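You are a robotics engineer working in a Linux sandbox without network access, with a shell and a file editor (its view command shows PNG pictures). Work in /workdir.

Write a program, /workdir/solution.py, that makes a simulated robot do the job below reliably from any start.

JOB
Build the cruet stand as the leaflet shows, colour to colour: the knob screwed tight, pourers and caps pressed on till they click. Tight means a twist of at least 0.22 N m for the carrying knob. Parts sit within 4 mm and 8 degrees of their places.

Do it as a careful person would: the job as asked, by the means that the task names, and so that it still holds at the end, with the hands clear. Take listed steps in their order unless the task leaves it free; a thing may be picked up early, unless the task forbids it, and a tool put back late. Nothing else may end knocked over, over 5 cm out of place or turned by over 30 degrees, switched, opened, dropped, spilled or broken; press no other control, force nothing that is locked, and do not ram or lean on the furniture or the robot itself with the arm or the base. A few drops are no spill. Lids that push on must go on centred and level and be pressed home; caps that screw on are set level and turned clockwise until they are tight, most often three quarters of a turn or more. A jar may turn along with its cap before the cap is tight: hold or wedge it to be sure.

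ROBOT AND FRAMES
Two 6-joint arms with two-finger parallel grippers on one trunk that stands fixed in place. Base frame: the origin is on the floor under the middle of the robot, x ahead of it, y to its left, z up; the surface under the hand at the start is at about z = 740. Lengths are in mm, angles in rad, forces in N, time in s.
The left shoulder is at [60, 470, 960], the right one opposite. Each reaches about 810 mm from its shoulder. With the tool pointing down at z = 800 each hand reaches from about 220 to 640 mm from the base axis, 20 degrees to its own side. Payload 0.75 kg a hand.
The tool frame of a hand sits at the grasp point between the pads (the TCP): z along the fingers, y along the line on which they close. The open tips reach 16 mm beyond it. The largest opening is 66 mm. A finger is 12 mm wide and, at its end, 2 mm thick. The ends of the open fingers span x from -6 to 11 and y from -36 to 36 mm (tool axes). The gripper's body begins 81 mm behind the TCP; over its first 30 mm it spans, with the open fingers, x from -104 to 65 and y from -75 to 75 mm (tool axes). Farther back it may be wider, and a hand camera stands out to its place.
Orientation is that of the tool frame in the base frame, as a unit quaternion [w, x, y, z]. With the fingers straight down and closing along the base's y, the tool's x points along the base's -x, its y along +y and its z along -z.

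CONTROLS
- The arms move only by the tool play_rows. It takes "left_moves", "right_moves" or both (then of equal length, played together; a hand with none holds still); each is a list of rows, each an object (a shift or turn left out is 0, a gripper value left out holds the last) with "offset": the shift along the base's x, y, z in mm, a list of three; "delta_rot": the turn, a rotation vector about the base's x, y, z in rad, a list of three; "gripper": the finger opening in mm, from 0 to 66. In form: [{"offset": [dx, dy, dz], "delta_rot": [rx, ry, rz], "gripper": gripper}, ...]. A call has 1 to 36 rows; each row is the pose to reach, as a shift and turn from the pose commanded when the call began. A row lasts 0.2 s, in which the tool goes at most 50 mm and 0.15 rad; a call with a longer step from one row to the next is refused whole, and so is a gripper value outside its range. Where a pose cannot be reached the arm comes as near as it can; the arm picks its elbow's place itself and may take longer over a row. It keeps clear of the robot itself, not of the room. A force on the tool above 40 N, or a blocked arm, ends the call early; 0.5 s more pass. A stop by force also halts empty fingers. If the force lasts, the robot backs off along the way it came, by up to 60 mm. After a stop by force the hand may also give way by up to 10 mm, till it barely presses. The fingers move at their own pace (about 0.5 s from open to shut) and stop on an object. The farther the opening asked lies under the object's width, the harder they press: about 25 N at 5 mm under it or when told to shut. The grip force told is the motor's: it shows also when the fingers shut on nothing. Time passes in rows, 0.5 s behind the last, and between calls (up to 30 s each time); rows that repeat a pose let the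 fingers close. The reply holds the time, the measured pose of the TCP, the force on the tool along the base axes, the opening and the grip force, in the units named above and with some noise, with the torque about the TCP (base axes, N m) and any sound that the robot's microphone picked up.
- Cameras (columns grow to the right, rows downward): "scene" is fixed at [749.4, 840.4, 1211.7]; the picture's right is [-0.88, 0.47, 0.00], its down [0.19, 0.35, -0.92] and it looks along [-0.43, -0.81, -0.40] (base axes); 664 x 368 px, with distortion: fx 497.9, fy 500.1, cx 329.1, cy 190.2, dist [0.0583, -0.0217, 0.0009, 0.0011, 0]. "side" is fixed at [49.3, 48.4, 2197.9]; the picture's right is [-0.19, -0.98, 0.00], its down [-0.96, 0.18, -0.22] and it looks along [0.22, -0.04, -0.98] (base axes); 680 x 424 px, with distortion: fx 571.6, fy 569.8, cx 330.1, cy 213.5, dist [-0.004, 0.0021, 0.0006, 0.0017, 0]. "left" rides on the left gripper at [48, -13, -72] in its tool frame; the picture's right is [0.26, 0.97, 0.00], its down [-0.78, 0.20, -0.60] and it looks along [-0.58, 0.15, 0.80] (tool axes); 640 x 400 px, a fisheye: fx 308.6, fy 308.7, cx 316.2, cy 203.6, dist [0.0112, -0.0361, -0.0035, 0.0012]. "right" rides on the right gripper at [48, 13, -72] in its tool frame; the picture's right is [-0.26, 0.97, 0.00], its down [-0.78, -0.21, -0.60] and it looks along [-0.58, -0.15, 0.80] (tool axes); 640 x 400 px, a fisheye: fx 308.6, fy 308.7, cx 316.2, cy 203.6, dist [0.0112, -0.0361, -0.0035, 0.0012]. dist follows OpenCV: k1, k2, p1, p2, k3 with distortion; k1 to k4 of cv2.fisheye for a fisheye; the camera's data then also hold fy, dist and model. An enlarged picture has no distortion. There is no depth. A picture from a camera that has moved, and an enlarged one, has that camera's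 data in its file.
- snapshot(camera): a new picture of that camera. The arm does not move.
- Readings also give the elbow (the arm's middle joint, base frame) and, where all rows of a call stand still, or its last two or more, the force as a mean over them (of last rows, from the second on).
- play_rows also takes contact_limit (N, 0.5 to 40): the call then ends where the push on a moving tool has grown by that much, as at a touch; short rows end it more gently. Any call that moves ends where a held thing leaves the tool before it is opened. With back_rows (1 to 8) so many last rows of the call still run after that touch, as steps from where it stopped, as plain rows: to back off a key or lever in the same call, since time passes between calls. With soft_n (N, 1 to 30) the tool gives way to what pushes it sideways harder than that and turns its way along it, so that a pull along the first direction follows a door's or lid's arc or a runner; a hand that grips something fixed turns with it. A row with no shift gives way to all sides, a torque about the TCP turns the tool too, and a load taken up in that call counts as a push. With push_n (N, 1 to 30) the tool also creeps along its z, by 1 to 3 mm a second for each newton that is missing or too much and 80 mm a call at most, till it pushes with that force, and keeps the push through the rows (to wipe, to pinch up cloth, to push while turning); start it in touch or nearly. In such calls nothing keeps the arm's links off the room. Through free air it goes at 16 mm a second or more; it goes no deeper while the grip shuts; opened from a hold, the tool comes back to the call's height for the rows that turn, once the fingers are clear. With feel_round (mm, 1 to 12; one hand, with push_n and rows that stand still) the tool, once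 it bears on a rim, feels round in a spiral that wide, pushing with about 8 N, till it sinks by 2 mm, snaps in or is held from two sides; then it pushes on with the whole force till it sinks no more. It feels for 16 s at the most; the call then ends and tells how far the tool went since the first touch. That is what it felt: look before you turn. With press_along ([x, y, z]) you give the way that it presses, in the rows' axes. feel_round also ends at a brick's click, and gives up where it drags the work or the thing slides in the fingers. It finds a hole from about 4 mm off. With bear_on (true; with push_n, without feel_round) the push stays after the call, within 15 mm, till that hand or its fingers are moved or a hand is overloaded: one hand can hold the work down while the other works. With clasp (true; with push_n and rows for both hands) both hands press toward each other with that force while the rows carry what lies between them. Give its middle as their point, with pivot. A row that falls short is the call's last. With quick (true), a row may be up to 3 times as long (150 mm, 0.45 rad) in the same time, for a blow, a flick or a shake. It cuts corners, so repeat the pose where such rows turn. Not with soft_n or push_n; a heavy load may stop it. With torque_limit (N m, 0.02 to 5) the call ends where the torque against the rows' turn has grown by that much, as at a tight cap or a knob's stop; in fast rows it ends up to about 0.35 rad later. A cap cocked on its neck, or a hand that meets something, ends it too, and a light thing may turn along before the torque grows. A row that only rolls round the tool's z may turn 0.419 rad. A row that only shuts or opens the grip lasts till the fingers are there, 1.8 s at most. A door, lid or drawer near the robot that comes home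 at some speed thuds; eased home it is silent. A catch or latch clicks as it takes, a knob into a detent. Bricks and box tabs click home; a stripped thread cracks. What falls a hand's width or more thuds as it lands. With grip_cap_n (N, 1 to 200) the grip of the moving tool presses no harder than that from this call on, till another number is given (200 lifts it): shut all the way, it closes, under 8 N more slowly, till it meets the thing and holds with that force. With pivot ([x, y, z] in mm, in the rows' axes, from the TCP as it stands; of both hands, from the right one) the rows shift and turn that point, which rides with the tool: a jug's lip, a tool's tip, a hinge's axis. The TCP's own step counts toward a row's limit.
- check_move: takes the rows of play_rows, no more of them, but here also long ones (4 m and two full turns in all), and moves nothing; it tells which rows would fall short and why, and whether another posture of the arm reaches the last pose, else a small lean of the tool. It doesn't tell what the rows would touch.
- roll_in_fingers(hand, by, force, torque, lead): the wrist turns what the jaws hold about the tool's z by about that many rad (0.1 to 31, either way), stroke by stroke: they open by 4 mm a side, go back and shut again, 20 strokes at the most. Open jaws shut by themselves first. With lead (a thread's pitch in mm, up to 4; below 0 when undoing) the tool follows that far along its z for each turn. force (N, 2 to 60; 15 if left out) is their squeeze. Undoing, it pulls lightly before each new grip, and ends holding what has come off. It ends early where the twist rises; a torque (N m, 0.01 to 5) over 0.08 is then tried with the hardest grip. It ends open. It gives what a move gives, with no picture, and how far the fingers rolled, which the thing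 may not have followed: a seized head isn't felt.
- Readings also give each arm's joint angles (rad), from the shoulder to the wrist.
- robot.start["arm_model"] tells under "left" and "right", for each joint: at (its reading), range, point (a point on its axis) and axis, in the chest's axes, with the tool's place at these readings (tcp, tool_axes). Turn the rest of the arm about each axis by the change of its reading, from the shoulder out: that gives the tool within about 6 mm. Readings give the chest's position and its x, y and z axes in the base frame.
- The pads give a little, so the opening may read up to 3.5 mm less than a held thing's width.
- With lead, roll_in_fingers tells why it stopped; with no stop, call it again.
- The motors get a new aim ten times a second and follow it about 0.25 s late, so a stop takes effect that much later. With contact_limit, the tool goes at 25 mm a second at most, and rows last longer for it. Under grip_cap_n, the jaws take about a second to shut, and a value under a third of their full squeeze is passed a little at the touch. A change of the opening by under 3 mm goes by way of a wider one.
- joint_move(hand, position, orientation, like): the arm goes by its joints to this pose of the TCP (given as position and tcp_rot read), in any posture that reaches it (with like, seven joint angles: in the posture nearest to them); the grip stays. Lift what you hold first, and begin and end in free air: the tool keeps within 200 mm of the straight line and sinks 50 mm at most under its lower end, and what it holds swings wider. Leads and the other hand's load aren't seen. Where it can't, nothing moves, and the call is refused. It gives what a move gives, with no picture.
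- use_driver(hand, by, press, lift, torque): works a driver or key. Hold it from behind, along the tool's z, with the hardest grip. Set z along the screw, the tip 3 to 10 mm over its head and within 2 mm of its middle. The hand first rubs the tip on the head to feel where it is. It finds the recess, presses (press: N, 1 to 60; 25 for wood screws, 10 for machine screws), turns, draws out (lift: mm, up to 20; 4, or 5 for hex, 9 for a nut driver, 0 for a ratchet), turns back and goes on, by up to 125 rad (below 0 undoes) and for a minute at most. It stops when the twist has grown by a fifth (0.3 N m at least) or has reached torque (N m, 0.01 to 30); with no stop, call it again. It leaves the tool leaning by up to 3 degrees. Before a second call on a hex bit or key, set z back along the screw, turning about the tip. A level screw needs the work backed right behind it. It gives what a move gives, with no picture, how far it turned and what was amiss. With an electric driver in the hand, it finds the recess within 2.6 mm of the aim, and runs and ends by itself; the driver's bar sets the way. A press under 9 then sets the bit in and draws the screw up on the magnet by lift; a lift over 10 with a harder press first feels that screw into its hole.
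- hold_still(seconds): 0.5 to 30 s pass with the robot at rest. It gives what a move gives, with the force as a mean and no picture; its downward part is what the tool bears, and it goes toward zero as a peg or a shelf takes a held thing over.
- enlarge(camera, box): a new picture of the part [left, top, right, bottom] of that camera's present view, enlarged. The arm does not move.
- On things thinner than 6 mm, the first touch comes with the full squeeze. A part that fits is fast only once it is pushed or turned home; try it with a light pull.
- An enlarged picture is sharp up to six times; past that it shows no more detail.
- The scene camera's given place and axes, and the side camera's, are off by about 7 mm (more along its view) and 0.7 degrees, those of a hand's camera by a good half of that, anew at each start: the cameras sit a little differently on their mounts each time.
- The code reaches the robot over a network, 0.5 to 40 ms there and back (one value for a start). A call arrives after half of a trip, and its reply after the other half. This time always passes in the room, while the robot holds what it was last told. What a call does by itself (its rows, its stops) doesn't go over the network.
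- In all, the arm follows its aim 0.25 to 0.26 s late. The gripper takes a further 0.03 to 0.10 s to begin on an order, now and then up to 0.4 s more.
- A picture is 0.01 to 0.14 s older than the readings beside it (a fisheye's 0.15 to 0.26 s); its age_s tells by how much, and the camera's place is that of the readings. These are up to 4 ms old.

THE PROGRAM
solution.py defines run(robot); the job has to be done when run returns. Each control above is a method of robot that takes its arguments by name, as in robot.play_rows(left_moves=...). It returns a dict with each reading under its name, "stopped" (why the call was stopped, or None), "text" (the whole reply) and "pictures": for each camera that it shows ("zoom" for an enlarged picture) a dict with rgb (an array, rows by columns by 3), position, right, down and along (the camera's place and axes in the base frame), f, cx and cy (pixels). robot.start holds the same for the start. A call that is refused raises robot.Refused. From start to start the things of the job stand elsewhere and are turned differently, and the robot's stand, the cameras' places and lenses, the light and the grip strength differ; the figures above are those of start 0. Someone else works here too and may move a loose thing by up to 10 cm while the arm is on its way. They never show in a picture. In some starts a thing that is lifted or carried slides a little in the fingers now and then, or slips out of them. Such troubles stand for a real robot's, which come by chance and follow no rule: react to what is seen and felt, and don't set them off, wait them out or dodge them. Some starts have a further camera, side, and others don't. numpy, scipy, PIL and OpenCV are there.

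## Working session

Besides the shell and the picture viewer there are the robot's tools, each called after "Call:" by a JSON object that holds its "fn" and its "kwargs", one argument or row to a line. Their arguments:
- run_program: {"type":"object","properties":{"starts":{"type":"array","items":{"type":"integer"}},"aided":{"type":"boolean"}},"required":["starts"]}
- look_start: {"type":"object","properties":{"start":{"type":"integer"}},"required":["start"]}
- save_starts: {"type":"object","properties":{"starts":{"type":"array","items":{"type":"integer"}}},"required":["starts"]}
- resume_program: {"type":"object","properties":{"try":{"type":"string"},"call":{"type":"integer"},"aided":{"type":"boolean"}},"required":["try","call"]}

Start 0 reads:
clock: 0.0
left_position: [323.9, 142.0, 1013.8]
left_tcp_rot: [-0.007, 0.001, 1.0, 0.009]
left_force: [0.0, -0.2, 0.9]
left_moment: [0.02, 0.0, -0.01]
left_opening: 65.7
left_gripper_force: 0.1
left_joint angles: [0.894, 0.23, 0.0, 1.424, 0.0, 1.51, 0.89]
left_elbow: [140.0, 372.8, 1240.6]
right_position: [332.0, -119.3, 1039.9]
right_tcp_rot: [-0.005, -0.002, 1.0, -0.009]
right_force: [0.3, 0.2, 0.7]
right_moment: [0.0, -0.04, -0.01]
right_opening: 66.3
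right_gripper_force: 0.1
right_joint angles: [0.913, 0.311, 0.0, 1.222, -0.002, 1.632, 0.908]
right_elbow: [148.7, -353.0, 1230.1]
chest position: [0.1, 0.2, 960.1]
chest axes: [[1.0, 0.0, 0.0], [0.0, 1.0, 0.0], [0.0, 0.0, 1.0]]
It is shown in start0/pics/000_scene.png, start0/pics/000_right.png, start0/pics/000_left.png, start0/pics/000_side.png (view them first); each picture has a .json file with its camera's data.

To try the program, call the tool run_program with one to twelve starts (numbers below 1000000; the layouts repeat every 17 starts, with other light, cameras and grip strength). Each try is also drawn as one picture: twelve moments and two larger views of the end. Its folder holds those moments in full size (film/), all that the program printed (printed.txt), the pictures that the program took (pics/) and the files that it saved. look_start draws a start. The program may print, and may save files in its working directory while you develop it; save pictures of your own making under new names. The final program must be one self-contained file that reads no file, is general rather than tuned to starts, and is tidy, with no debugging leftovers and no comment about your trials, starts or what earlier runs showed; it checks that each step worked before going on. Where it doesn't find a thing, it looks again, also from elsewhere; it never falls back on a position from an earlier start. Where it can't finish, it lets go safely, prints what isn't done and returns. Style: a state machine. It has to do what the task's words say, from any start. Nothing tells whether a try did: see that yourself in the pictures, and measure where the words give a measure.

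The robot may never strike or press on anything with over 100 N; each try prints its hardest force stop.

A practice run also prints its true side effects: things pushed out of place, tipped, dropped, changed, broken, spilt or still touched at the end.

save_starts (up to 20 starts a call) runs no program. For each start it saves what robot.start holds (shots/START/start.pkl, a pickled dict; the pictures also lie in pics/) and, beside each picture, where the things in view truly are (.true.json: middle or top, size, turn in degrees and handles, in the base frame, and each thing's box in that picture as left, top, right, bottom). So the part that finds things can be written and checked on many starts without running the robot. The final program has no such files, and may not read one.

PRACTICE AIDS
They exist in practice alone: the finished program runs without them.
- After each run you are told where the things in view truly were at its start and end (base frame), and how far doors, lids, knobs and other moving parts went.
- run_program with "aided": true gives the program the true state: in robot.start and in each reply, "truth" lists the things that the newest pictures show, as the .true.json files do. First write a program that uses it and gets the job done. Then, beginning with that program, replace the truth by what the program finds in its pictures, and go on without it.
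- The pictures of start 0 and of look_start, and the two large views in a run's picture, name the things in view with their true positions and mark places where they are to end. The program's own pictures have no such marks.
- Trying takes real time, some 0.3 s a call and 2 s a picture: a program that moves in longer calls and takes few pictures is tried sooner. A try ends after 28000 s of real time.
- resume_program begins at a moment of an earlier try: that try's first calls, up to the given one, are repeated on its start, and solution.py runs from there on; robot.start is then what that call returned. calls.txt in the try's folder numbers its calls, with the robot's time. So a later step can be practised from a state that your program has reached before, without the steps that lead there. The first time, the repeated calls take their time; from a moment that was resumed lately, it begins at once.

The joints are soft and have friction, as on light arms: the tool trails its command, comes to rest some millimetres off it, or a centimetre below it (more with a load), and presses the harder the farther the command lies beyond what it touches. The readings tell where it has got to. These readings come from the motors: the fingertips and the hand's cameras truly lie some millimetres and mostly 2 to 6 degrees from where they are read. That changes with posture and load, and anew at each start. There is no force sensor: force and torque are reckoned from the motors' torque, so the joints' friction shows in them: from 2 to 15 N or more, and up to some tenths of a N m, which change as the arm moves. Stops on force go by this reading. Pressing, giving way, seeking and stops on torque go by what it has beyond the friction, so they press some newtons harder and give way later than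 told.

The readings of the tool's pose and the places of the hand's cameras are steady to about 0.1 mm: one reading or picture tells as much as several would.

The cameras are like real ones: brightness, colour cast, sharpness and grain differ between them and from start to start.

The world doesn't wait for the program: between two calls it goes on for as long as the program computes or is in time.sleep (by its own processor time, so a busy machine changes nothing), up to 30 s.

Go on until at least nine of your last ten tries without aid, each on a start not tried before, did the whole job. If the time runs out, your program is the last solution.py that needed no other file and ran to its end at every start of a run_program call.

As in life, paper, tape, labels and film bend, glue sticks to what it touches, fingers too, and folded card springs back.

```bash
cd /workdir && ls -laR . | head -50 && cat start0/pics/*.json
```

```text
.:
total 16
drwxr-xr-x  4 agent agent 4096 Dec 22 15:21 .
drwxr-xr-x 22 root  root  4096 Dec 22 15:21 ..
drwxr-xr-x  2 agent agent 4096 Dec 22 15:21 pics
drwxr-xr-x  3 agent agent 4096 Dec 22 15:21 start0

./pics:
total 8
drwxr-xr-x 2 agent agent 4096 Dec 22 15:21 .
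drwxr-xr-x 4 agent agent 4096 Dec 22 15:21 ..

./start0:
total 12
drwxr-xr-x 3 agent agent 4096 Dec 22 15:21 .
drwxr-xr-x 4 agent agent 4096 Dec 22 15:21 ..
drwxr-xr-x 2 agent agent 4096 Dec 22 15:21 pics

./start0/pics:
total 1428
drwxr-xr-x 2 agent agent   4096 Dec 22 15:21 .
drwxr-xr-x 3 agent agent   4096 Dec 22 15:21 ..
-rw-r--r-- 1 agent agent    273 Jan  1  1970 000_left.json
-rw-r--r-- 1 agent agent 342019 Jan  1  1970 000_left.png
-rw-r--r-- 1 agent agent    275 Jan  1  1970 000_right.json
-rw-r--r-- 1 agent agent 357043 Jan  1  1970 000_right.png
-rw-r--r-- 1 agent agent    271 Jan  1  1970 000_scene.json
-rw-r--r-- 1 agent agent 349094 Jan  1  1970 000_scene.png
-rw-r--r-- 1 agent agent    271 Jan  1  1970 000_side.json
-rw-r--r-- 1 agent agent 377460 Jan  1  1970 000_side.png
{"position": [276.3, 128.6, 1087.5], "right": [-0.2531, 0.9672, 0.0208], "down": [0.7835, 0.1923, 0.5909], "along": [0.5675, 0.1659, -0.8065], "f": 308.6, "cx": 316.2, "cy": 203.6, "fy": 308.7, "dist": [0.0112, -0.0361, -0.0035, 0.0012], "model": "fisheye", "age_s": 0.167}{"position": [283.8, -105.2, 1112.2], "right": [0.2528, 0.9673, -0.0195], "down": [0.7819, -0.1923, 0.593], "along": [0.5698, -0.1652, -0.8049], "f": 308.6, "cx": 316.2, "cy": 203.6, "fy": 308.7, "dist": [0.0112, -0.0361, -0.0035, 0.0012], "model": "fisheye", "age_s": 0.237}{"position": [749.4, 840.4, 1211.7], "right": [-0.882, 0.4712, 0.0], "down": [0.188, 0.3518, -0.917], "along": [-0.4321, -0.8088, -0.3989], "f": 497.9, "cx": 329.1, "cy": 190.2, "fy": 500.1, "dist": [0.0583, -0.0217, 0.0009, 0.0011, 0], "model": "radial", "age_s": 0.122}{"position": [49.3, 48.4, 2197.9], "right": [-0.1869, -0.9824, 0.0], "down": [-0.9581, 0.1822, -0.221], "along": [0.2171, -0.0413, -0.9753], "f": 571.6, "cx": 330.1, "cy": 213.5, "fy":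 569.8, "dist": [-0.004, 0.0021, 0.0006, 0.0017, 0], "model": "radial", "age_s": 0.093}
```

View /workdir/start0/pics/000_scene.png

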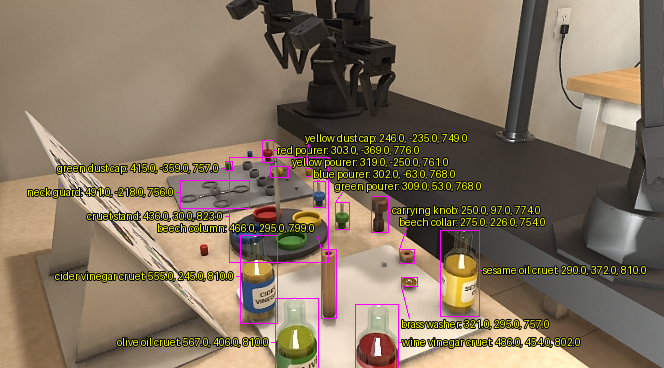

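View /workdir/start0/pics/000_right.png

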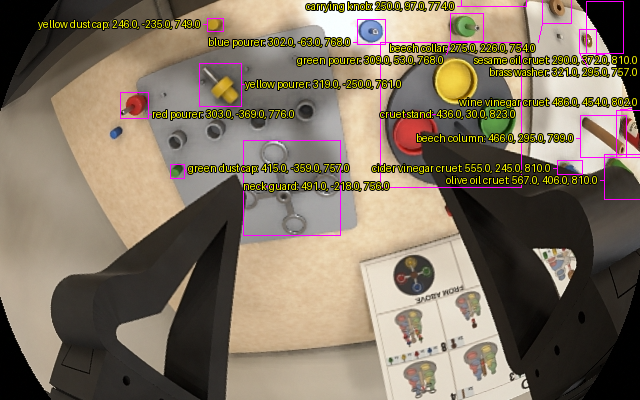

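View /workdir/start0/pics/000_left.png

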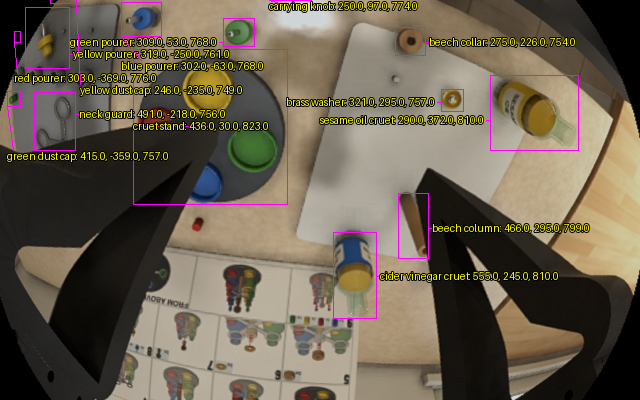

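View /workdir/start0/pics/000_side.png

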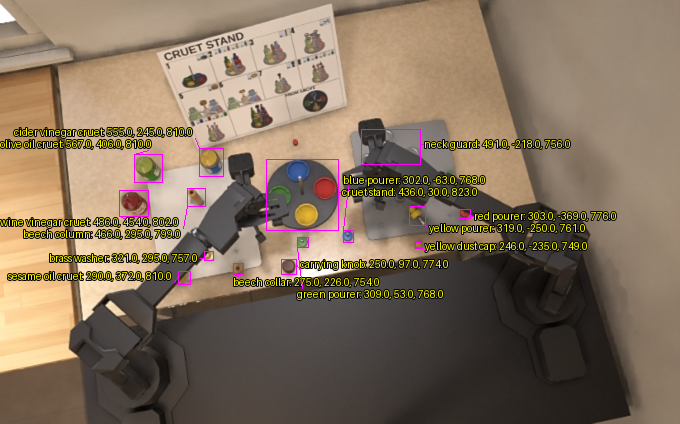

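Call:
{"fn": "save_starts", "kwargs": {
  "starts": [0,1,2,3,4,5,6,7,8,9,10,11,12,13,14,15,16]
}}

```text
shots/0: start.pkl, pics/000_scene.true.json, pics/000_right.true.json, pics/000_left.true.json, pics/000_side.true.json
shots/1: start.pkl, pics/000_scene.true.json, pics/000_right.true.json, pics/000_left.true.json, pics/000_side.true.json
shots/2: start.pkl, pics/000_scene.true.json, pics/000_right.true.json, pics/000_left.true.json, pics/000_side.true.json
shots/3: start.pkl, pics/000_scene.true.json, pics/000_right.true.json, pics/000_left.true.json, pics/000_side.true.json
shots/4: start.pkl, pics/000_scene.true.json, pics/000_right.true.json, pics/000_left.true.json, pics/000_side.true.json
shots/5: start.pkl, pics/000_scene.true.json, pics/000_right.true.json, pics/000_left.true.json, pics/000_side.true.json
shots/6: start.pkl, pics/000_scene.true.json, pics/000_right.true.json, pics/000_left.true.json, pics/000_side.true.json
shots/7: start.pkl, pics/000_scene.true.json, pics/000_right.true.json, pics/000_left.true.json, pics/000_side.true.json
shots/8: start.pkl, pics/000_scene.true.json, pics/000_right.true.json, pics/000_left.true.json, pics/000_side.true.json
shots/9: start.pkl, pics/000_scene.true.json, pics/000_right.true.json, pics/000_left.true.json, pics/000_side.true.json
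shots/10: start.pkl, pics/000_scene.true.json, pics/000_right.true.json, pics/000_left.true.json, pics/000_side.true.json
shots/11: start.pkl, pics/000_scene.true.json, pics/000_right.true.json, pics/000_left.true.json, pics/000_side.true.json
shots/12: start.pkl, pics/000_scene.true.json, pics/000_right.true.json, pics/000_left.true.json, pics/000_side.true.json
shots/13: start.pkl, pics/000_scene.true.json, pics/000_right.true.json, pics/000_left.true.json, pics/000_side.true.json
shots/14: start.pkl, pics/000_scene.true.json, pics/000_right.true.json, pics/000_left.true.json, pics/000_side.true.json
shots/15: start.pkl, pics/000_scene.true.json, pics/000_right.true.json, pics/000_left.true.json, pics/000_side.true.json
shots/16: start.pkl, pics/000_scene.true.json, pics/000_right.true.json, pics/000_left.true.json, pics/000_side.true.json
```

```bash
cd /workdir && nproc && free -g && python3 -V && python3 -c "
import numpy, scipy, cv2, PIL
print(numpy.__version__, scipy.__version__, cv2.__version__, PIL.__version__)"; pip list 2>/dev/null; which gcc g++ clang
```

```text
2
               total        used        free      shared  buff/cache   available
Mem:               3           0           3           0           0           3
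Swap:              0           0           0
Python 3.13.15
2.3.5 1.16.1 4.12.0 12.3.0which: no gcc in (/usr/local/sbin:/usr/local/bin:/usr/sbin:/usr/bin:/sbin:/bin)
which: no g++ in (/usr/local/sbin:/usr/local/bin:/usr/sbin:/usr/bin:/sbin:/bin)
which: no clang in (/usr/local/sbin:/usr/local/bin:/usr/sbin:/usr/bin:/sbin:/bin)
```

```bash
cd /workdir && ls shots/0 shots/0/pics && cat shots/0/pics/000_scene.true.json && python3 -c "
import pickle
s=pickle.load(open('shots/0/start.pkl','rb'))
for k,v in s.items():
    if k=='pictures':
        for c,p in v.items(): print(c,{a:(b.shape if a=='rgb' else b) for a,b in p.items()})
    else: print(k,':',v)
"; python3 -c "
import pkgutil
print([m.name for m in pkgutil.iter_modules() if 'site-packages' in str(m.module_finder)])"
```

```text
shots/0:
pics
start.pkl

shots/0/pics:
000_left.json
000_left.png
000_left.true.json
000_right.json
000_right.png
000_right.true.json
000_scene.json
000_scene.png
000_scene.true.json
000_side.json
000_side.png
000_side.true.json
{"time_s": 0.0, "things": [{"name": "cruet stand", "centre": [436.0, 30.0, 823.0], "size": [190.0, 190.0, 166.0], "yaw": -90.0, "tilt": 0, "foot_top_z": [740.0, 906.0], "box": [229, 157, 328, 262]}, {"name": "olive oil cruet", "centre": [567.0, 406.0, 810.0], "size": [48.0, 48.0, 125.0], "yaw": -167.0, "tilt": 0, "foot_top_z": [748.0, 873.0], "box": [275, 298, 318, 382]}, {"name": "sesame oil cruet", "centre": [290.0, 372.0, 810.0], "size": [48.0, 48.0, 125.0], "yaw": 30.0, "tilt": 0, "foot_top_z": [748.0, 873.0], "box": [440, 230, 479, 316]}, {"name": "wine vinegar cruet", "centre": [486.0, 454.0, 802.0], "size": [48.0, 48.0, 125.0], "yaw": -69.0, "tilt": 0, "foot_top_z": [740.0, 865.0], "box": [355, 304, 398, 382]}, {"name": "cider vinegar cruet", "centre": [555.0,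 245.0, 810.0], "size": [48.0, 48.0, 125.0], "yaw": -159.0, "tilt": 0, "foot_top_z": [748.0, 873.0], "box": [240, 235, 277, 323]}, {"name": "beech column", "centre": [466.0, 295.0, 799.0], "size": [20.0, 20.0, 103.0], "yaw": -90.0, "tilt": 0, "foot_top_z": [748.0, 851.0], "box": [321, 249, 336, 318]}, {"name": "neck guard", "centre": [491.0, -218.0, 756.0], "size": [158.0, 158.0, 16.0], "yaw": -93.0, "tilt": 0, "foot_top_z": [748.0, 764.0], "box": [180, 180, 249, 208]}, {"name": "beech collar", "centre": [275.0, 226.0, 754.0], "size": [26.0, 26.0, 12.0], "yaw": -108.0, "tilt": 0, "foot_top_z": [748.0, 760.0], "box": [399, 249, 414, 263]}, {"name": "brass washer", "centre": [321.0, 295.0, 757.0], "size": [24.0, 24.0, 2.0], "yaw": -90.0, "tilt": 0, "foot_top_z": [756.0, 758.0], "box": [401, 277, 417, 286]}, {"name": "carrying knob", "centre": [250.0, 97.0, 774.0], "size": [34.0, 34.0, 68.0], "yaw": -106.0, "tilt": 0, "foot_top_z": [740.0, 808.0], "box": [371, 196, 388, 232]}, {"name": "green pourer", "centre": [309.0, 53.0, 768.0], "size": [27.0, 27.0, 56.0], "yaw": 175.0, "tilt": 0, "foot_top_z": [740.0, 796.0], "box": [335, 202, 349, 229]}, {"name": "yellow pourer", "centre": [319.0, -250.0, 761.0], "size": [27.0, 27.0, 56.0], "yaw": 116.0, "tilt": 90, "foot_top_z": [745.0, 777.0], "box": [270, 166, 288, 177]}, {"name": "red pourer", "centre": [303.0, -369.0, 776.0], "size": [27.0, 27.0, 56.0], "yaw": 47.0, "tilt": 0, "foot_top_z": [748.0, 804.0], "box": [262, 140, 273, 162]}, {"name": "blue pourer", "centre": [302.0, -63.0, 768.0], "size": [27.0, 27.0, 56.0], "yaw": -39.0, "tilt": 0, "foot_top_z": [740.0, 796.0], "box": [313, 181, 325, 207]}, {"name": "green dust cap", "centre": [415.0, -359.0, 757.0], "size": [14.0, 14.0, 18.0], "yaw": 57.0, "tilt": 0, "foot_top_z": [748.0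, 766.0], "box": [225, 161, 232, 170]}, {"name": "yellow dust cap", "centre": [246.0, -235.0, 749.0], "size": [14.0, 14.0, 18.0], "yaw": 146.0, "tilt": 0, "foot_top_z": [740.0, 758.0], "box": [305, 168, 311, 176]}]}stopped : None
text : clock: 0.0
left_position: [323.9, 142.0, 1013.8]
left_tcp_rot: [-0.007, 0.001, 1.0, 0.009]
left_force: [0.0, -0.2, 0.9]
left_moment: [0.02, 0.0, -0.01]
left_opening: 65.7
left_gripper_force: 0.1
left_joint angles: [0.894, 0.23, 0.0, 1.424, 0.0, 1.51, 0.89]
left_elbow: [140.0, 372.8, 1240.6]
right_position: [332.0, -119.3, 1039.9]
right_tcp_rot: [-0.005, -0.002, 1.0, -0.009]
right_force: [0.3, 0.2, 0.7]
right_moment: [0.0, -0.04, -0.01]
right_opening: 66.3
right_gripper_force: 0.1
right_joint angles: [0.913, 0.311, 0.0, 1.222, -0.002, 1.632, 0.908]
right_elbow: [148.7, -353.0, 1230.1]
chest position: [0.1, 0.2, 960.1]
chest axes: [[1.0, 0.0, 0.0], [0.0, 1.0, 0.0], [0.0, 0.0, 1.0]]
clock : 0.0
left_position : [323.9, 142.0, 1013.8]
left_tcp_rot : [-0.007, 0.001, 1.0, 0.009]
left_force : [0.0, -0.2, 0.9]
left_moment : [0.02, 0.0, -0.01]
left_opening : 65.7
left_gripper_force : 0.1
left_joint angles : [0.894, 0.23, 0.0, 1.424, 0.0, 1.51, 0.89]
left_elbow : [140.0, 372.8, 1240.6]
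right_position : [332.0, -119.3, 1039.9]
right_tcp_rot : [-0.005, -0.002, 1.0, -0.009]
right_force : [0.3, 0.2, 0.7]
right_moment : [0.0, -0.04, -0.01]
right_opening : 66.3
right_gripper_force : 0.1
right_joint angles : [0.913, 0.311, 0.0, 1.222, -0.002, 1.632, 0.908]
right_elbow : [148.7, -353.0, 1230.1]
chest position : [0.1, 0.2, 960.1]
chest axes : [[1.0, 0.0, 0.0], [0.0, 1.0, 0.0], [0.0, 0.0, 1.0]]
scene {'position': array([ 749.4,  840.4, 1211.7]), 'right': array([-0.882 ,  0.4712,  0.    ]), 'down': array([ 0.188 ,  0.3518, -0.917 ]), 'along': array([-0.4321, -0.8088, -0.3989]), 'f': 497.9, 'cx': 329.1, 'cy': 190.2, 'fy': 500.1, 'dist': array([ 0.0583, -0.0217,  0.0009,  0.0011,  0.    ]), 'model': 'radial', 'age_s': 0.122, 'rgb': (368, 664, 3)}
right {'position': array([ 283.8, -105.2, 1112.2]), 'right': array([ 0.2528,  0.9673, -0.0195]), 'down': array([ 0.7819, -0.1923,  0.593 ]), 'along': array([ 0.5698, -0.1652, -0.8049]), 'f': 308.6, 'cx': 316.2, 'cy': 203.6, 'fy': 308.7, 'dist': array([ 0.0112, -0.0361, -0.0035,  0.0012]), 'model': 'fisheye', 'age_s': 0.237, 'rgb': (400, 640, 3)}
left {'position': array([ 276.3,  128.6, 1087.5]), 'right': array([-0.2531,  0.9672,  0.0208]), 'down': array([0.7835, 0.1923, 0.5909]), 'along': array([ 0.5675,  0.1659, -0.8065]), 'f': 308.6, 'cx': 316.2, 'cy': 203.6, 'fy': 308.7, 'dist': array([ 0.0112, -0.0361, -0.0035,  0.0012]), 'model': 'fisheye', 'age_s': 0.167, 'rgb': (400, 640, 3)}
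side {'position': array([  49.3,   48.4, 2197.9]), 'right': array([-0.1869, -0.9824,  0.    ]), 'down': array([-0.9581,  0.1822, -0.221 ]), 'along': array([ 0.2171, -0.0413, -0.9753]), 'f': 571.6, 'cx': 330.1, 'cy': 213.5, 'fy': 569.8, 'dist': array([-0.004 ,  0.0021,  0.0006,  0.0017,  0.    ]), 'model': 'radial', 'age_s': 0.093, 'rgb': (424, 680, 3)}
arm_model : {'left': {'at': [0.89308, 0.23038, 0.0, 1.42367, 0.0, 1.51023, 0.88977], 'range': [[-3.05433, 3.05433], [-1.81514, 1.22173], [0.0, 0.0], [0.03491, 3.10669], [-3.05433, 3.05433], [-1.8326, 2.19911], [-3.05433, 3.05433]], 'point': [[60.0, 470.0, -48.0], [60.0, 470.0, 0.0], [60.0, 470.0, 0.0], [139.3, 371.5, 278.5], [264.3, 216.2, 261.8], [326.8, 138.6, 253.5], [325.3, 140.4, 148.8]], 'axis': [[0.0, 0.0, -1.0], [0.779, 0.627, 0.0], [0.0, 0.0, 0.0], [0.779, 0.627, 0.0], [-0.6248, 0.7763, 0.0833], [0.779, 0.627, 0.0], [0.0143, -0.0178, 0.9997]], 'slides': [False, False, False, False, False, False, False], 'tcp': [324.0, 142.1, 53.8], 'tool_axes': [[-0.9999, 0.0024, 0.0136], [0.0027, 0.9998, 0.0178], [-0.0135, 0.0178, -0.9998]]}, 'right': {'at': [0.91211, 0.3098, 0.0, 1.22138, -0.00244, 1.63153, 0.90775], 'range': [[-3.05433, 3.05433], [-1.81514, 1.22173], [0.0, 0.0], [0.03491, 3.10669], [-3.05433, 3.05433], [-1.8326, 2.19911], [-3.05433, 3.05433]], 'point': [[60.0, -470.0, -48.1], [60.0, -470.0, 0.0], [60.0, -470.0, 0.0], [150.7, -352.8, 267.6], [273.0, -194.8, 275.5], [334.2, -115.7, 279.4], [333.0, -117.6, 174.7]], 'axis': [[0.0, 0.0, 1.0], [-0.7908, 0.612, 0.0], [0.0, 0.0, 0.0], [-0.7908, 0.612, 0.0], [0.6115, 0.7902, 0.0396], [-0.7908, 0.6121, -0.0024], [-0.011, -0.0182, -0.9998]], 'slides': [False, False, False, False, False, False, False], 'tcp': [332.0, -119.4, 79.7], 'tool_axes': [[-0.9999, -0.0034, 0.0103],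 [-0.0036, 0.9998, -0.0181], [-0.0102, -0.0182, -0.9998]]}}
['OpenGL', 'PIL', 'absl', 'etils', 'fsspec', 'glfw', 'importlib_resources', 'mujoco', 'numpy', 'scipy', 'typing_extensions', 'zipp']
```

```bash
cd /workdir && mkdir -p dev && cat > dev/truth.py <<'E'
import json,glob,pickle
def truth(s):
    d={}
    for f in glob.glob(f'/workdir/shots/{s}/pics/*.true.json'):
        for t in json.load(open(f))['things']:
            d[t['name']]=t
    return d
def start(s): return pickle.load(open(f'/workdir/shots/{s}/start.pkl','rb'))
E
cd dev && python3 -c "
from truth import *
for s in range(17):
    d=truth(s); st=start(s)
    print('---',s,len(d),list(st['pictures']), st['left_position'], st['right_position'], st['pictures']['scene']['position'], st['pictures']['side']['position'])
    for n in sorted(d):
        t=d[n]; print('  ',n,[int(x) for x in t['centre']],[int(x) for x in t['size']],t['yaw'],t['tilt'],t['foot_top_z'][0],{k:v for k,v in t.items() if k not in('name','centre','size','yaw','tilt','foot_top_z','box')} or '')
"
```

```text
--- 0 16 ['scene', 'right', 'left', 'side'] [323.9, 142.0, 1013.8] [332.0, -119.3, 1039.9] [ 749.4  840.4 1211.7] [  49.3   48.4 2197.9]
   beech collar [275, 226, 754] [26, 26, 12] -108.0 0 748.0 
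   beech column [466, 295, 799] [20, 20, 103] -90.0 0 748.0 
   blue pourer [302, -63, 768] [27, 27, 56] -39.0 0 740.0 
   brass washer [321, 295, 757] [24, 24, 2] -90.0 0 756.0 
   carrying knob [250, 97, 774] [34, 34, 68] -106.0 0 740.0 
   cider vinegar cruet [555, 245, 810] [48, 48, 125] -159.0 0 748.0 
   cruet stand [436, 30, 823] [190, 190, 166] -90.0 0 740.0 
   green dust cap [415, -359, 757] [14, 14, 18] 57.0 0 748.0 
   green pourer [309, 53, 768] [27, 27, 56] 175.0 0 740.0 
   neck guard [491, -218, 756] [158, 158, 16] -93.0 0 748.0 
   olive oil cruet [567, 406, 810] [48, 48, 125] -167.0 0 748.0 
   red pourer [303, -369, 776] [27, 27, 56] 47.0 0 748.0 
   sesame oil cruet [290, 372, 810] [48, 48, 125] 30.0 0 748.0 
   wine vinegar cruet [486, 454, 802] [48, 48, 125] -69.0 0 740.0 
   yellow dust cap [246, -235, 749] [14, 14, 18] 146.0 0 740.0 
   yellow pourer [319, -250, 761] [27, 27, 56] 116.0 90 745.0 
--- 1 16 ['scene', 'right', 'left', 'side'] [332.1, 120.3, 995.2] [324.0, -139.7, 987.8] [ 182.9  951.4 1186.9] [  92.1  105.2 2203.5]
   beech collar [333, 90, 746] [26, 26, 12] 33.0 0 740.0 
   beech column [516, 295, 799] [20, 20, 103] -90.0 0 748.0 
   blue pourer [290, -273, 768] [27, 27, 56] 45.0 0 740.0 
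   brass washer [371, 295, 757] [24, 24, 2] -90.0 0 756.0 
   carrying knob [381, 415, 782] [34, 34, 68] 50.0 0 748.0 
   cider vinegar cruet [489, 229, 810] [48, 48, 125] 24.0 0 748.0 
   cruet stand [513, 20, 823] [190, 190, 166] -8.0 0 740.0 
   green dust cap [403, -122, 757] [14, 14, 18] -39.0 0 748.0 
   green pourer [486, -380, 768] [27, 27, 56] -69.0 0 740.0 
   neck guard [534, -200, 756] [158, 158, 16] -90.0 0 748.0 
   olive oil cruet [496, 464, 802] [48, 48, 125] 67.0 0 740.0 
   red pourer [301, -382, 768] [27, 27, 56] -130.0 0 740.0 
   sesame oil cruet [295, 231, 802] [48, 48, 125] 53.0 0 740.0 
   wine vinegar cruet [609, 407, 810] [48, 48, 125] -128.0 0 748.0 
   yellow dust cap [369, -389, 749] [14, 14, 18] 107.0 0 740.0 
   yellow pourer [302, -78, 768] [27, 27, 56] -150.0 0 740.0 
--- 2 16 ['scene', 'right', 'left', 'side'] [382.4, 167.4, 979.1] [316.2, -158.5, 1038.7] [  72.9  816.8 1290.2] [  49.8  -80.4 2199.8]
   beech collar [600, 158, 754] [26, 26, 12] 97.0 0 748.0 
   beech column [516, 195, 799] [20, 20, 103] -90.0 0 748.0 
   blue pourer [405, -500, 768] [27, 27, 56] 164.0 0 740.0 
   brass washer [371, 195, 757] [24, 24, 2] -90.0 0 756.0 
   carrying knob [596, -13, 774] [34, 34, 68] 148.0 0 740.0 
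   cider vinegar cruet [547, 251, 810] [48, 48, 125] 82.0 0 748.0 
   cruet stand [447, -52, 823] [190, 190, 166] 88.0 0 740.0 
   green dust cap [317, -495, 749] [14, 14, 18] 85.0 0 740.0 
   green pourer [365, -377, 776] [27, 27, 56] 175.0 0 748.0 
   neck guard [505, -326, 756] [158, 158, 16] -2.0 0 748.0 
   olive oil cruet [367, 405, 764] [48, 48, 125] 5.0 90 730.0 
   red pourer [283, -303, 768] [27, 27, 56] 32.0 0 740.0 
   sesame oil cruet [490, 101, 810] [48, 48, 125] 89.0 0 748.0 
   wine vinegar cruet [700, 312, 764] [48, 48, 125] -90.0 90 731.0 
   yellow dust cap [555, -490, 749] [14, 14, 18] -3.0 0 740.0 
   yellow pourer [295, -140, 768] [27, 27, 56] -138.0 0 740.0 
--- 3 16 ['scene', 'right', 'left', 'side'] [323.6, 143.0, 1055.9] [342.2, -83.0, 983.0] [ 369.2  943.8 1077.4] [ 1.2790e+02 -2.0000e-01  1.8861e+03]
   beech collar [507, 352, 754] [26, 26, 12] 89.0 0 748.0 
   beech column [466, 245, 799] [20, 20, 103] -90.0 0 748.0 
   blue pourer [303, -455, 761] [27, 27, 56] 8.0 55 731.0 
   brass washer [321, 245, 757] [24, 24, 2] -90.0 0 756.0 
   carrying knob [529, 275, 782] [34, 34, 68] -98.0 0 748.0 
   cider vinegar cruet [339, 345, 810] [48, 48, 125] -159.0 0 748.0 
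   cruet stand [459, -5, 823] [190, 190, 166] -87.0 0 740.0 
   green dust cap [278, -333, 757] [14, 14, 18] 57.0 0 748.0 
   green pourer [436, -406, 776] [27, 27, 56] -26.0 0 748.0 
   neck guard [484, -250, 756] [158, 158, 16] -90.0 0 748.0 
   olive oil cruet [243, 352, 802] [48, 48, 125] -87.0 0 740.0 
   red pourer [304, -484, 768] [27, 27, 56] -6.0 0 740.0 
   sesame oil cruet [383, 229, 810] [48, 48, 125] -114.0 0 748.0 
   wine vinegar cruet [539, 414, 802] [48, 48, 125] -16.0 0 740.0 
   yellow dust cap [451, -352, 757] [14, 14, 18] -134.0 0 748.0 
   yellow pourer [300, -183, 776] [27, 27, 56] -62.0 0 748.0 
--- 4 16 ['scene', 'right', 'left', 'side'] [374.7, 184.1, 981.9] [308.8, -172.8, 1071.1] [ 281.8  972.2 1216.1] [  -7.9  -90.2 2196.3]
   beech collar [354, 384, 751] [26, 26, 12] -38.0 23 738.0 
   beech column [466, 245, 799] [20, 20, 103] -90.0 0 748.0 
   blue pourer [350, -304, 777] [27, 27, 56] 135.0 7 747.0 
   brass washer [321, 245, 757] [24, 24, 2] -90.0 0 756.0 
   carrying knob [248, 324, 774] [34, 34, 68] -167.0 0 740.0 
   cider vinegar cruet [516, 471, 764] [48, 48, 125] -177.0 90 736.0 
   cruet stand [478, -23, 823] [190, 190, 166] -92.0 0 740.0 
   green dust cap [258, -210, 747] [14, 14, 18] -90.0 90 737.0 
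   green pourer [278, -355, 776] [27, 27, 56] -51.0 0 748.0 
   neck guard [484, -250, 756] [158, 158, 16] -90.0 0 748.0 
   olive oil cruet [440, 462, 764] [48, 48, 125] 0.0 90 731.0 
   red pourer [453, -360, 776] [27, 27, 56] 110.0 0 748.0 
   sesame oil cruet [437, 131, 810] [48, 48, 125] -33.0 0 748.0 
   wine vinegar cruet [534, 197, 810] [48, 48, 125] 66.0 0 748.0 
   yellow dust cap [478, -445, 749] [14, 14, 18] 34.0 0 740.0 
   yellow pourer [276, 43, 768] [27, 27, 56] 151.0 0 740.0 
--- 5 16 ['scene', 'right', 'left', 'side'] [336.4, 107.4, 992.9] [345.2, -234.0, 984.9] [  58.2  795.1 1289.9] [  58.4 -180.5 1819.6]
   beech collar [361, 201, 754] [26, 26, 12] 91.0 0 748.0 
   beech column [516, 245, 799] [20, 20, 103] -90.0 0 748.0 
   blue pourer [384, -454, 768] [27, 27, 56] -20.0 0 740.0 
   brass washer [371, 245, 757] [24, 24, 2] -90.0 0 756.0 
   carrying knob [510, 412, 774] [34, 34, 68] 171.0 0 740.0 
   cider vinegar cruet [603, 238, 810] [48, 48, 125] -126.0 0 748.0 
   cruet stand [497, 0, 823] [190, 190, 166] -93.0 0 740.0 
   green dust cap [356, -358, 757] [14, 14, 18] 143.0 0 748.0 
   green pourer [435, -439, 768] [27, 27, 56] 105.0 0 740.0 
   neck guard [526, -212, 756] [158, 158, 16] 174.0 0 748.0 
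   olive oil cruet [386, 318, 810] [48, 48, 125] 57.0 0 748.0 
   red pourer [514, -411, 776] [27, 27, 56] 168.0 0 748.0 
   sesame oil cruet [592, 366, 810] [48, 48, 125] 126.0 0 748.0 
   wine vinegar cruet [422, 413, 802] [48, 48, 125] -112.0 0 740.0 
   yellow dust cap [529, -506, 749] [14, 14, 18] 96.0 0 740.0 
   yellow pourer [296, -111, 768] [27, 27, 56] 150.0 0 740.0 
--- 6 16 ['scene', 'right', 'left', 'side'] [326.0, 138.7, 1044.3] [263.5, -119.7, 1065.3] [  85.2  890.6 1197. ] [ 520.3 -289.7 1776.2]
   beech collar [434, 290, 754] [26, 26, 12] 26.0 0 748.0 
   beech column [516, 295, 799] [20, 20, 103] -90.0 0 748.0 
   blue pourer [355, -2, 768] [27, 27, 56] -88.0 0 740.0 
   brass washer [371, 295, 757] [24, 24, 2] -90.0 0 756.0 
   carrying knob [304, 169, 774] [34, 34, 68] -32.0 0 740.0 
   cider vinegar cruet [513, 198, 810] [48, 48, 125] -89.0 0 748.0 
   cruet stand [486, 30, 823] [190, 190, 166] -90.0 0 740.0 
   green dust cap [310, 67, 749] [14, 14, 18] -109.0 0 740.0 
   green pourer [297, -218, 768] [27, 27, 56] -150.0 0 740.0 
   neck guard [534, -200, 756] [158, 158, 16] -90.0 0 748.0 
   olive oil cruet [330, 458, 802] [48, 48, 125] -27.0 0 740.0 
   red pourer [394, -361, 776] [27, 27, 56] -59.0 0 748.0 
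   sesame oil cruet [576, 363, 810] [48, 48, 125] -116.0 0 748.0 
   wine vinegar cruet [424, 363, 810] [48, 48, 125] -9.0 0 748.0 
   yellow dust cap [504, -336, 757] [14, 14, 18] 56.0 0 748.0 
   yellow pourer [366, -58, 757] [27, 27, 56] 16.0 68 729.0 
--- 7 16 ['scene', 'right', 'left', 'side'] [320.6, 150.8, 1024.4] [385.8, -156.2, 979.7] [  73.9  932.6 1070.7] [ -17.6  142.  2196.5]
   beech collar [254, 134, 746] [26, 26, 12] 119.0 0 740.0 
   beech column [466, 245, 799] [20, 20, 103] -90.0 0 748.0 
   blue pourer [287, 53, 768] [27, 27, 56] -57.0 0 740.0 
   brass washer [321, 245, 757] [24, 24, 2] -90.0 0 756.0 
   carrying knob [381, 212, 782] [34, 34, 68] -83.0 0 748.0 
   cider vinegar cruet [578, 398, 802] [48, 48, 125] -125.0 0 740.0 
   cruet stand [455, -18, 823] [190, 190, 166] -85.0 0 740.0 
   green dust cap [269, -430, 747] [14, 14, 18] 172.0 90 738.0 
   green pourer [264, -75, 768] [27, 27, 56] -13.0 0 740.0 
   neck guard [486, -239, 756] [158, 158, 16] 77.0 0 748.0 
   olive oil cruet [391, 453, 764] [48, 48, 125] 176.0 90 736.0 
   red pourer [327, -436, 768] [27, 27, 56] -153.0 0 740.0 
   sesame oil cruet [313, 453, 764] [48, 48, 125] 1.0 90 736.0 
   wine vinegar cruet [544, 293, 810] [48, 48, 125] 104.0 0 748.0 
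   yellow dust cap [236, -147, 749] [14, 14, 18] -80.0 0 740.0 
   yellow pourer [416, -485, 753] [27, 27, 56] -178.0 90 734.0 
--- 8 16 ['scene', 'right', 'left', 'side'] [327.1, 134.4, 1002.1] [333.2, -115.3, 1012.6] [-296.9  528.4 1186. ] [ 614.8  275.1 2142.5]
   beech collar [354, 407, 746] [26, 26, 12] 112.0 0 740.0 
   beech column [516, 245, 799] [20, 20, 103] -90.0 0 748.0 
   blue pourer [281, -426, 768] [27, 27, 56] 131.0 0 740.0 
   brass washer [371, 245, 757] [24, 24, 2] -90.0 0 756.0 
   carrying knob [608, -31, 774] [34, 34, 68] 179.0 0 740.0 
   cider vinegar cruet [602, 137, 810] [48, 48, 125] -118.0 0 748.0 
   cruet stand [470, -15, 823] [190, 190, 166] -91.0 0 740.0 
   green dust cap [390, -137, 747] [14, 14, 18] -6.0 90 738.0 
   green pourer [286, -32, 768] [27, 27, 56] -147.0 0 740.0 
   neck guard [534, -250, 756] [158, 158, 16] -90.0 0 748.0 
   olive oil cruet [291, 163, 802] [48, 48, 125] 123.0 0 740.0 
   red pourer [302, -123, 768] [27, 27, 56] -178.0 0 740.0 
   sesame oil cruet [470, 413, 802] [48, 48, 125] -87.0 0 740.0 
   wine vinegar cruet [726, 249, 802] [48, 48, 125] 89.0 0 740.0 
   yellow dust cap [421, -441, 749] [14, 14, 18] 87.0 0 740.0 
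   yellow pourer [478, -424, 768] [27, 27, 56] -138.0 0 740.0 
--- 9 16 ['scene', 'right', 'left', 'side'] [320.4, 151.3, 1005.8] [325.4, -138.7, 1054.9] [ 126.7  871.1 1056. ] [ 103.9   92.7 2159.6]
   beech collar [292, 110, 746] [26, 26, 12] -159.0 0 740.0 
   beech column [516, 295, 799] [20, 20, 103] -90.0 0 748.0 
   blue pourer [342, 57, 768] [27, 27, 56] 174.0 0 740.0 
   brass washer [371, 295, 757] [24, 24, 2] -90.0 0 756.0 
   carrying knob [468, 391, 782] [34, 34, 68] 56.0 0 748.0 
   cider vinegar cruet [500, 222, 810] [48, 48, 125] -180.0 0 748.0 
   cruet stand [498, 39, 823] [190, 190, 166] -87.0 0 740.0 
   green dust cap [313, 3, 749] [14, 14, 18] -94.0 0 740.0 
   green pourer [373, -399, 768] [27, 27, 56] 148.0 0 740.0 
   neck guard [534, -217, 756] [158, 158, 16] -88.0 0 748.0 
   olive oil cruet [352, 124, 802] [48, 48, 125] -179.0 0 740.0 
   red pourer [284, -340, 768] [27, 27, 56] 91.0 0 740.0 
   sesame oil cruet [690, 334, 802] [48, 48, 125] 90.0 0 740.0 
   wine vinegar cruet [589, 315, 810] [48, 48, 125] -91.0 0 748.0 
   yellow dust cap [388, -261, 757] [14, 14, 18] 22.0 0 748.0 
   yellow pourer [327, -129, 776] [27, 27, 56] -27.0 0 748.0 
--- 10 16 ['scene', 'right', 'left', 'side'] [378.0, 176.3, 985.9] [369.7, -192.8, 1026.8] [ -51.8 1188.  1317.6] [ 247.5 -142.9 1900.8]
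   beech collar [382, 161, 754] [26, 26, 12] 150.0 0 748.0 
   beech column [566, 245, 799] [20, 20, 103] -90.0 0 748.0 
   blue pourer [541, -401, 776] [27, 27, 56] 2.0 0 748.0 
   brass washer [421, 245, 757] [24, 24, 2] -90.0 0 756.0 
   carrying knob [341, 228, 774] [34, 34, 68] -96.0 0 740.0 
   cider vinegar cruet [580, 317, 810] [48, 48, 125] -135.0 0 748.0 
   cruet stand [519, -15, 823] [190, 190, 166] 1.0 0 740.0 
   green dust cap [636, -137, 749] [14, 14, 18] 91.0 0 740.0 
   green pourer [667, -85, 768] [27, 27, 56] -16.0 0 740.0 
   neck guard [593, -252, 756] [158, 158, 16] -89.0 0 748.0 
   olive oil cruet [438, 411, 802] [48, 48, 125] 174.0 0 740.0 
   red pourer [330, -424, 768] [27, 27, 56] -98.0 0 740.0 
   sesame oil cruet [337, -17, 802] [48, 48, 125] -41.0 0 740.0 
   wine vinegar cruet [754, 353, 764] [48, 48, 125] 92.0 90 739.0 
   yellow dust cap [591, -382, 757] [14, 14, 18] 118.0 0 748.0 
   yellow pourer [459, -345, 776] [27, 27, 56] 110.0 0 748.0 
--- 11 16 ['scene', 'right', 'left', 'side'] [444.6, 254.3, 975.8] [338.8, -95.6, 983.4] [ 693.9  916.5 1152. ] [-107.7  -67.3 2137.7]
   beech collar [353, 294, 754] [26, 26, 12] -173.0 0 748.0 
   beech column [466, 245, 799] [20, 20, 103] -90.0 0 748.0 
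   blue pourer [248, -168, 768] [27, 27, 56] 90.0 0 740.0 
   brass washer [321, 245, 757] [24, 24, 2] -90.0 0 756.0 
   carrying knob [299, 90, 774] [34, 34, 68] -3.0 0 740.0 
   cider vinegar cruet [636, 269, 802] [48, 48, 125] 144.0 0 740.0 
   cruet stand [445, -12, 823] [190, 190, 166] -85.0 0 740.0 
   green dust cap [278, -322, 757] [14, 14, 18] 62.0 0 748.0 
   green pourer [248, -218, 768] [27, 27, 56] 91.0 0 740.0 
   neck guard [484, -250, 756] [158, 158, 16] -90.0 0 748.0 
   olive oil cruet [275, 320, 810] [48, 48, 125] 61.0 0 748.0 
   red pourer [432, -424, 768] [27, 27, 56] -46.0 0 740.0 
   sesame oil cruet [415, 469, 764] [48, 48, 125] 1.0 90 731.0 
   wine vinegar cruet [228, 150, 802] [48, 48, 125] 3.0 0 740.0 
   yellow dust cap [383, -141, 749] [14, 14, 18] 24.0 0 740.0 
   yellow pourer [346, -255, 777] [27, 27, 56] 36.0 7 747.0 
--- 12 16 ['scene', 'right', 'left', 'side'] [351.6, 23.7, 954.2] [362.3, -254.1, 1016.3] [ 210.2  839.6 1126.2] [ 203.5  194.7 1834.3]
   beech collar [444, 60, 752] [26, 26, 12] -160.0 32 738.0 
   beech column [516, 195, 799] [20, 20, 103] -90.0 0 748.0 
   blue pourer [284, -482, 768] [27, 27, 56] 39.0 0 740.0 
   brass washer [371, 195, 757] [24, 24, 2] -90.0 0 756.0 
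   carrying knob [342, 301, 782] [34, 34, 68] -94.0 0 748.0 
   cider vinegar cruet [445, 141, 810] [48, 48, 125] 168.0 0 748.0 
   cruet stand [499, -74, 823] [190, 190, 166] -2.0 0 740.0 
   green dust cap [358, -207, 757] [14, 14, 18] -173.0 0 748.0 
   green pourer [338, -307, 776] [27, 27, 56] -41.0 0 748.0 
   neck guard [575, -412, 756] [158, 158, 16] 15.0 0 748.0 
   olive oil cruet [461, 304, 810] [48, 48, 125] -136.0 0 748.0 
   red pourer [298, -423, 768] [27, 27, 56] -142.0 0 740.0 
   sesame oil cruet [348, -133, 802] [48, 48, 125] -80.0 0 740.0 
   wine vinegar cruet [594, 281, 810] [48, 48, 125] 56.0 0 748.0 
   yellow dust cap [334, -515, 747] [14, 14, 18] -165.0 90 738.0 
   yellow pourer [427, -396, 776] [27, 27, 56] -158.0 0 748.0 
--- 13 16 ['scene', 'right', 'left', 'side'] [381.7, 169.5, 981.1] [321.2, -147.0, 1045.4] [  73.   793.2 1267.1] [ 600.9  284.6 2157.5]
   beech collar [626, 386, 752] [26, 26, 12] 57.0 33 737.0 
   beech column [516, 295, 799] [20, 20, 103] -90.0 0 748.0 
   blue pourer [354, -237, 776] [27, 27, 56] 82.0 0 748.0 
   brass washer [371, 295, 757] [24, 24, 2] -90.0 0 756.0 
   carrying knob [442, 407, 782] [34, 34, 68] -128.0 0 748.0 
   cider vinegar cruet [586, -17, 802] [48, 48, 125] -13.0 0 740.0 
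   cruet stand [428, 30, 823] [190, 190, 166] -91.0 0 740.0 
   green dust cap [293, -232, 749] [14, 14, 18] 107.0 0 740.0 
   green pourer [502, -322, 776] [27, 27, 56] -32.0 0 748.0 
   neck guard [534, -200, 756] [158, 158, 16] -90.0 0 748.0 
   olive oil cruet [753, 280, 802] [48, 48, 125] 51.0 0 740.0 
   red pourer [445, -314, 776] [27, 27, 56] 62.0 0 748.0 
   sesame oil cruet [580, 85, 802] [48, 48, 125] -58.0 0 740.0 
   wine vinegar cruet [594, 459, 802] [48, 48, 125] 171.0 0 740.0 
   yellow dust cap [309, -102, 749] [14, 14, 18] 99.0 0 740.0 
   yellow pourer [436, -401, 768] [27, 27, 56] -179.0 0 740.0 
--- 14 16 ['scene', 'right', 'left', 'side'] [388.7, 617.5, 942.3] [410.8, -329.0, 1018.9] [ 100.6 1020.9 1161.3] [   4.   -55.4 1880. ]
   beech collar [443, 196, 754] [26, 26, 12] -141.0 0 748.0 
   beech column [516, 195, 799] [20, 20, 103] -90.0 0 748.0 
   blue pourer [367, -363, 776] [27, 27, 56] 55.0 0 748.0 
   brass washer [371, 195, 757] [24, 24, 2] -90.0 0 756.0 
   carrying knob [579, 82, 782] [34, 34, 68] -171.0 0 748.0 
   cider vinegar cruet [617, -115, 802] [48, 48, 125] 4.0 0 740.0 
   cruet stand [439, -70, 823] [190, 190, 166] 7.0 0 740.0 
   green dust cap [472, -439, 757] [14, 14, 18] 123.0 0 748.0 
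   green pourer [291, -195, 768] [27, 27, 56] -83.0 0 740.0 
   neck guard [534, -300, 756] [158, 158, 16] -90.0 0 748.0 
   olive oil cruet [489, 305, 810] [48, 48, 125] 8.0 0 748.0 
   red pourer [302, -298, 768] [27, 27, 56] 72.0 0 740.0 
   sesame oil cruet [368, 411, 764] [48, 48, 125] 0.0 90 731.0 
   wine vinegar cruet [477, 85, 810] [48, 48, 125] 14.0 0 748.0 
   yellow dust cap [309, -240, 747] [14, 14, 18] -86.0 90 738.0 
   yellow pourer [281, -39, 768] [27, 27, 56] -160.0 0 740.0 
--- 15 16 ['scene', 'right', 'left', 'side'] [335.2, 113.3, 1028.9] [421.5, -257.7, 999.8] [-192.6 -408.4 1507.2] [  77.3  288.  2135.5]
   beech collar [406, 421, 754] [26, 26, 12] -65.0 0 748.0 
   beech column [516, 295, 799] [20, 20, 103] -90.0 0 748.0 
   blue pourer [325, 61, 768] [27, 27, 56] -33.0 0 740.0 
   brass washer [371, 295, 757] [24, 24, 2] -90.0 0 756.0 
   carrying knob [424, 322, 782] [34, 34, 68] -143.0 0 748.0 
   cider vinegar cruet [531, 179, 810] [48, 48, 125] -90.0 0 748.0 
   cruet stand [502, 12, 823] [190, 190, 166] -88.0 0 740.0 
   green dust cap [330, -233, 757] [14, 14, 18] -45.0 0 748.0 
   green pourer [456, -408, 768] [27, 27, 56] 2.0 0 740.0 
   neck guard [534, -200, 756] [158, 158, 16] -90.0 0 748.0 
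   olive oil cruet [499, 349, 810] [48, 48, 125] 171.0 0 748.0 
   red pourer [298, -284, 768] [27, 27, 56] -88.0 0 740.0 
   sesame oil cruet [398, 176, 810] [48, 48, 125] 25.0 0 748.0 
   wine vinegar cruet [707, 358, 764] [48, 48, 125] -92.0 90 731.0 
   yellow dust cap [341, -165, 757] [14, 14, 18] 150.0 0 748.0 
   yellow pourer [335, 14, 768] [27, 27, 56] -175.0 0 740.0 
--- 16 16 ['scene', 'right', 'left', 'side'] [324.5, 140.7, 1025.0] [337.5, -101.4, 1020.3] [  97.1  834.7 1213.9] [  10.4  100.2 2209.7]
   beech collar [391, 256, 754] [26, 26, 12] -118.0 0 748.0 
   beech column [466, 245, 799] [20, 20, 103] -90.0 0 748.0 
   blue pourer [326, -174, 776] [27, 27, 56] 18.0 0 748.0 
   brass washer [321, 245, 757] [24, 24, 2] -90.0 0 756.0 
   carrying knob [287, 104, 774] [34, 34, 68] 18.0 0 740.0 
   cider vinegar cruet [699, 334, 802] [48, 48, 125] -115.0 0 740.0 
   cruet stand [474, 1, 823] [190, 190, 166] -91.0 0 740.0 
   green dust cap [376, -536, 749] [14, 14, 18] 140.0 0 740.0 
   green pourer [433, -443, 768] [27, 27, 56] 70.0 0 740.0 
   neck guard [484, -250, 756] [158, 158, 16] -90.0 0 748.0 
   olive oil cruet [314, 356, 810] [48, 48, 125] 141.0 0 748.0 
   red pourer [248, -372, 768] [27, 27, 56] 89.0 0 740.0 
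   sesame oil cruet [246, 210, 802] [48, 48, 125] -66.0 0 740.0 
   wine vinegar cruet [540, 167, 810] [48, 48, 125] 34.0 0 748.0 
   yellow dust cap [334, -260, 757] [14, 14, 18] -15.0 0 748.0 
   yellow pourer [462, -390, 776] [27, 27, 56] -49.0 0 748.0 
```

```bash
cd /workdir/dev && python3 -c "
from truth import *
import numpy as np, cv2
for cam in ['side','scene']:
  for part,rng in enumerate([range(0,9),range(9,17)]):
    ims=[]
    for s in rng:
        im=start(s)['pictures'][cam]['rgb']
        print(cam,s,im.shape)
        c=np.zeros((440,680,3),np.uint8); im=im[:440,:680]; c[:im.shape[0],:im.shape[1]]=im
        cv2.putText(c,str(s),(5,25),0,1,(255,0,0),2)
        ims.append(c)
    while len(ims)<9: ims.append(ims[0]*0)
    cv2.imwrite(f'm_{cam}{part}.png',np.vstack([np.hstack(ims[i:i+3]) for i in (0,3,6)])[:,:,::-1])
"
```

```text
side 0 (424, 680, 3)
side 1 (424, 680, 3)
side 2 (424, 680, 3)
side 3 (424, 680, 3)
side 4 (424, 680, 3)
side 5 (424, 680, 3)
side 6 (424, 680, 3)
side 7 (424, 680, 3)
side 8 (424, 680, 3)
side 9 (424, 680, 3)
side 10 (424, 680, 3)
side 11 (424, 680, 3)
side 12 (424, 680, 3)
side 13 (424, 680, 3)
side 14 (424, 680, 3)
side 15 (424, 680, 3)
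side 16 (424, 680, 3)
scene 0 (368, 664, 3)
scene 1 (368, 664, 3)
scene 2 (368, 664, 3)
scene 3 (368, 664, 3)
scene 4 (368, 664, 3)
scene 5 (368, 664, 3)
scene 6 (368, 664, 3)
scene 7 (368, 664, 3)
scene 8 (368, 664, 3)
scene 9 (368, 664, 3)
scene 10 (368, 664, 3)
scene 11 (368, 664, 3)
scene 12 (368, 664, 3)
scene 13 (368, 664, 3)
scene 14 (368, 664, 3)
scene 15 (368, 664, 3)
scene 16 (368, 664, 3)
```

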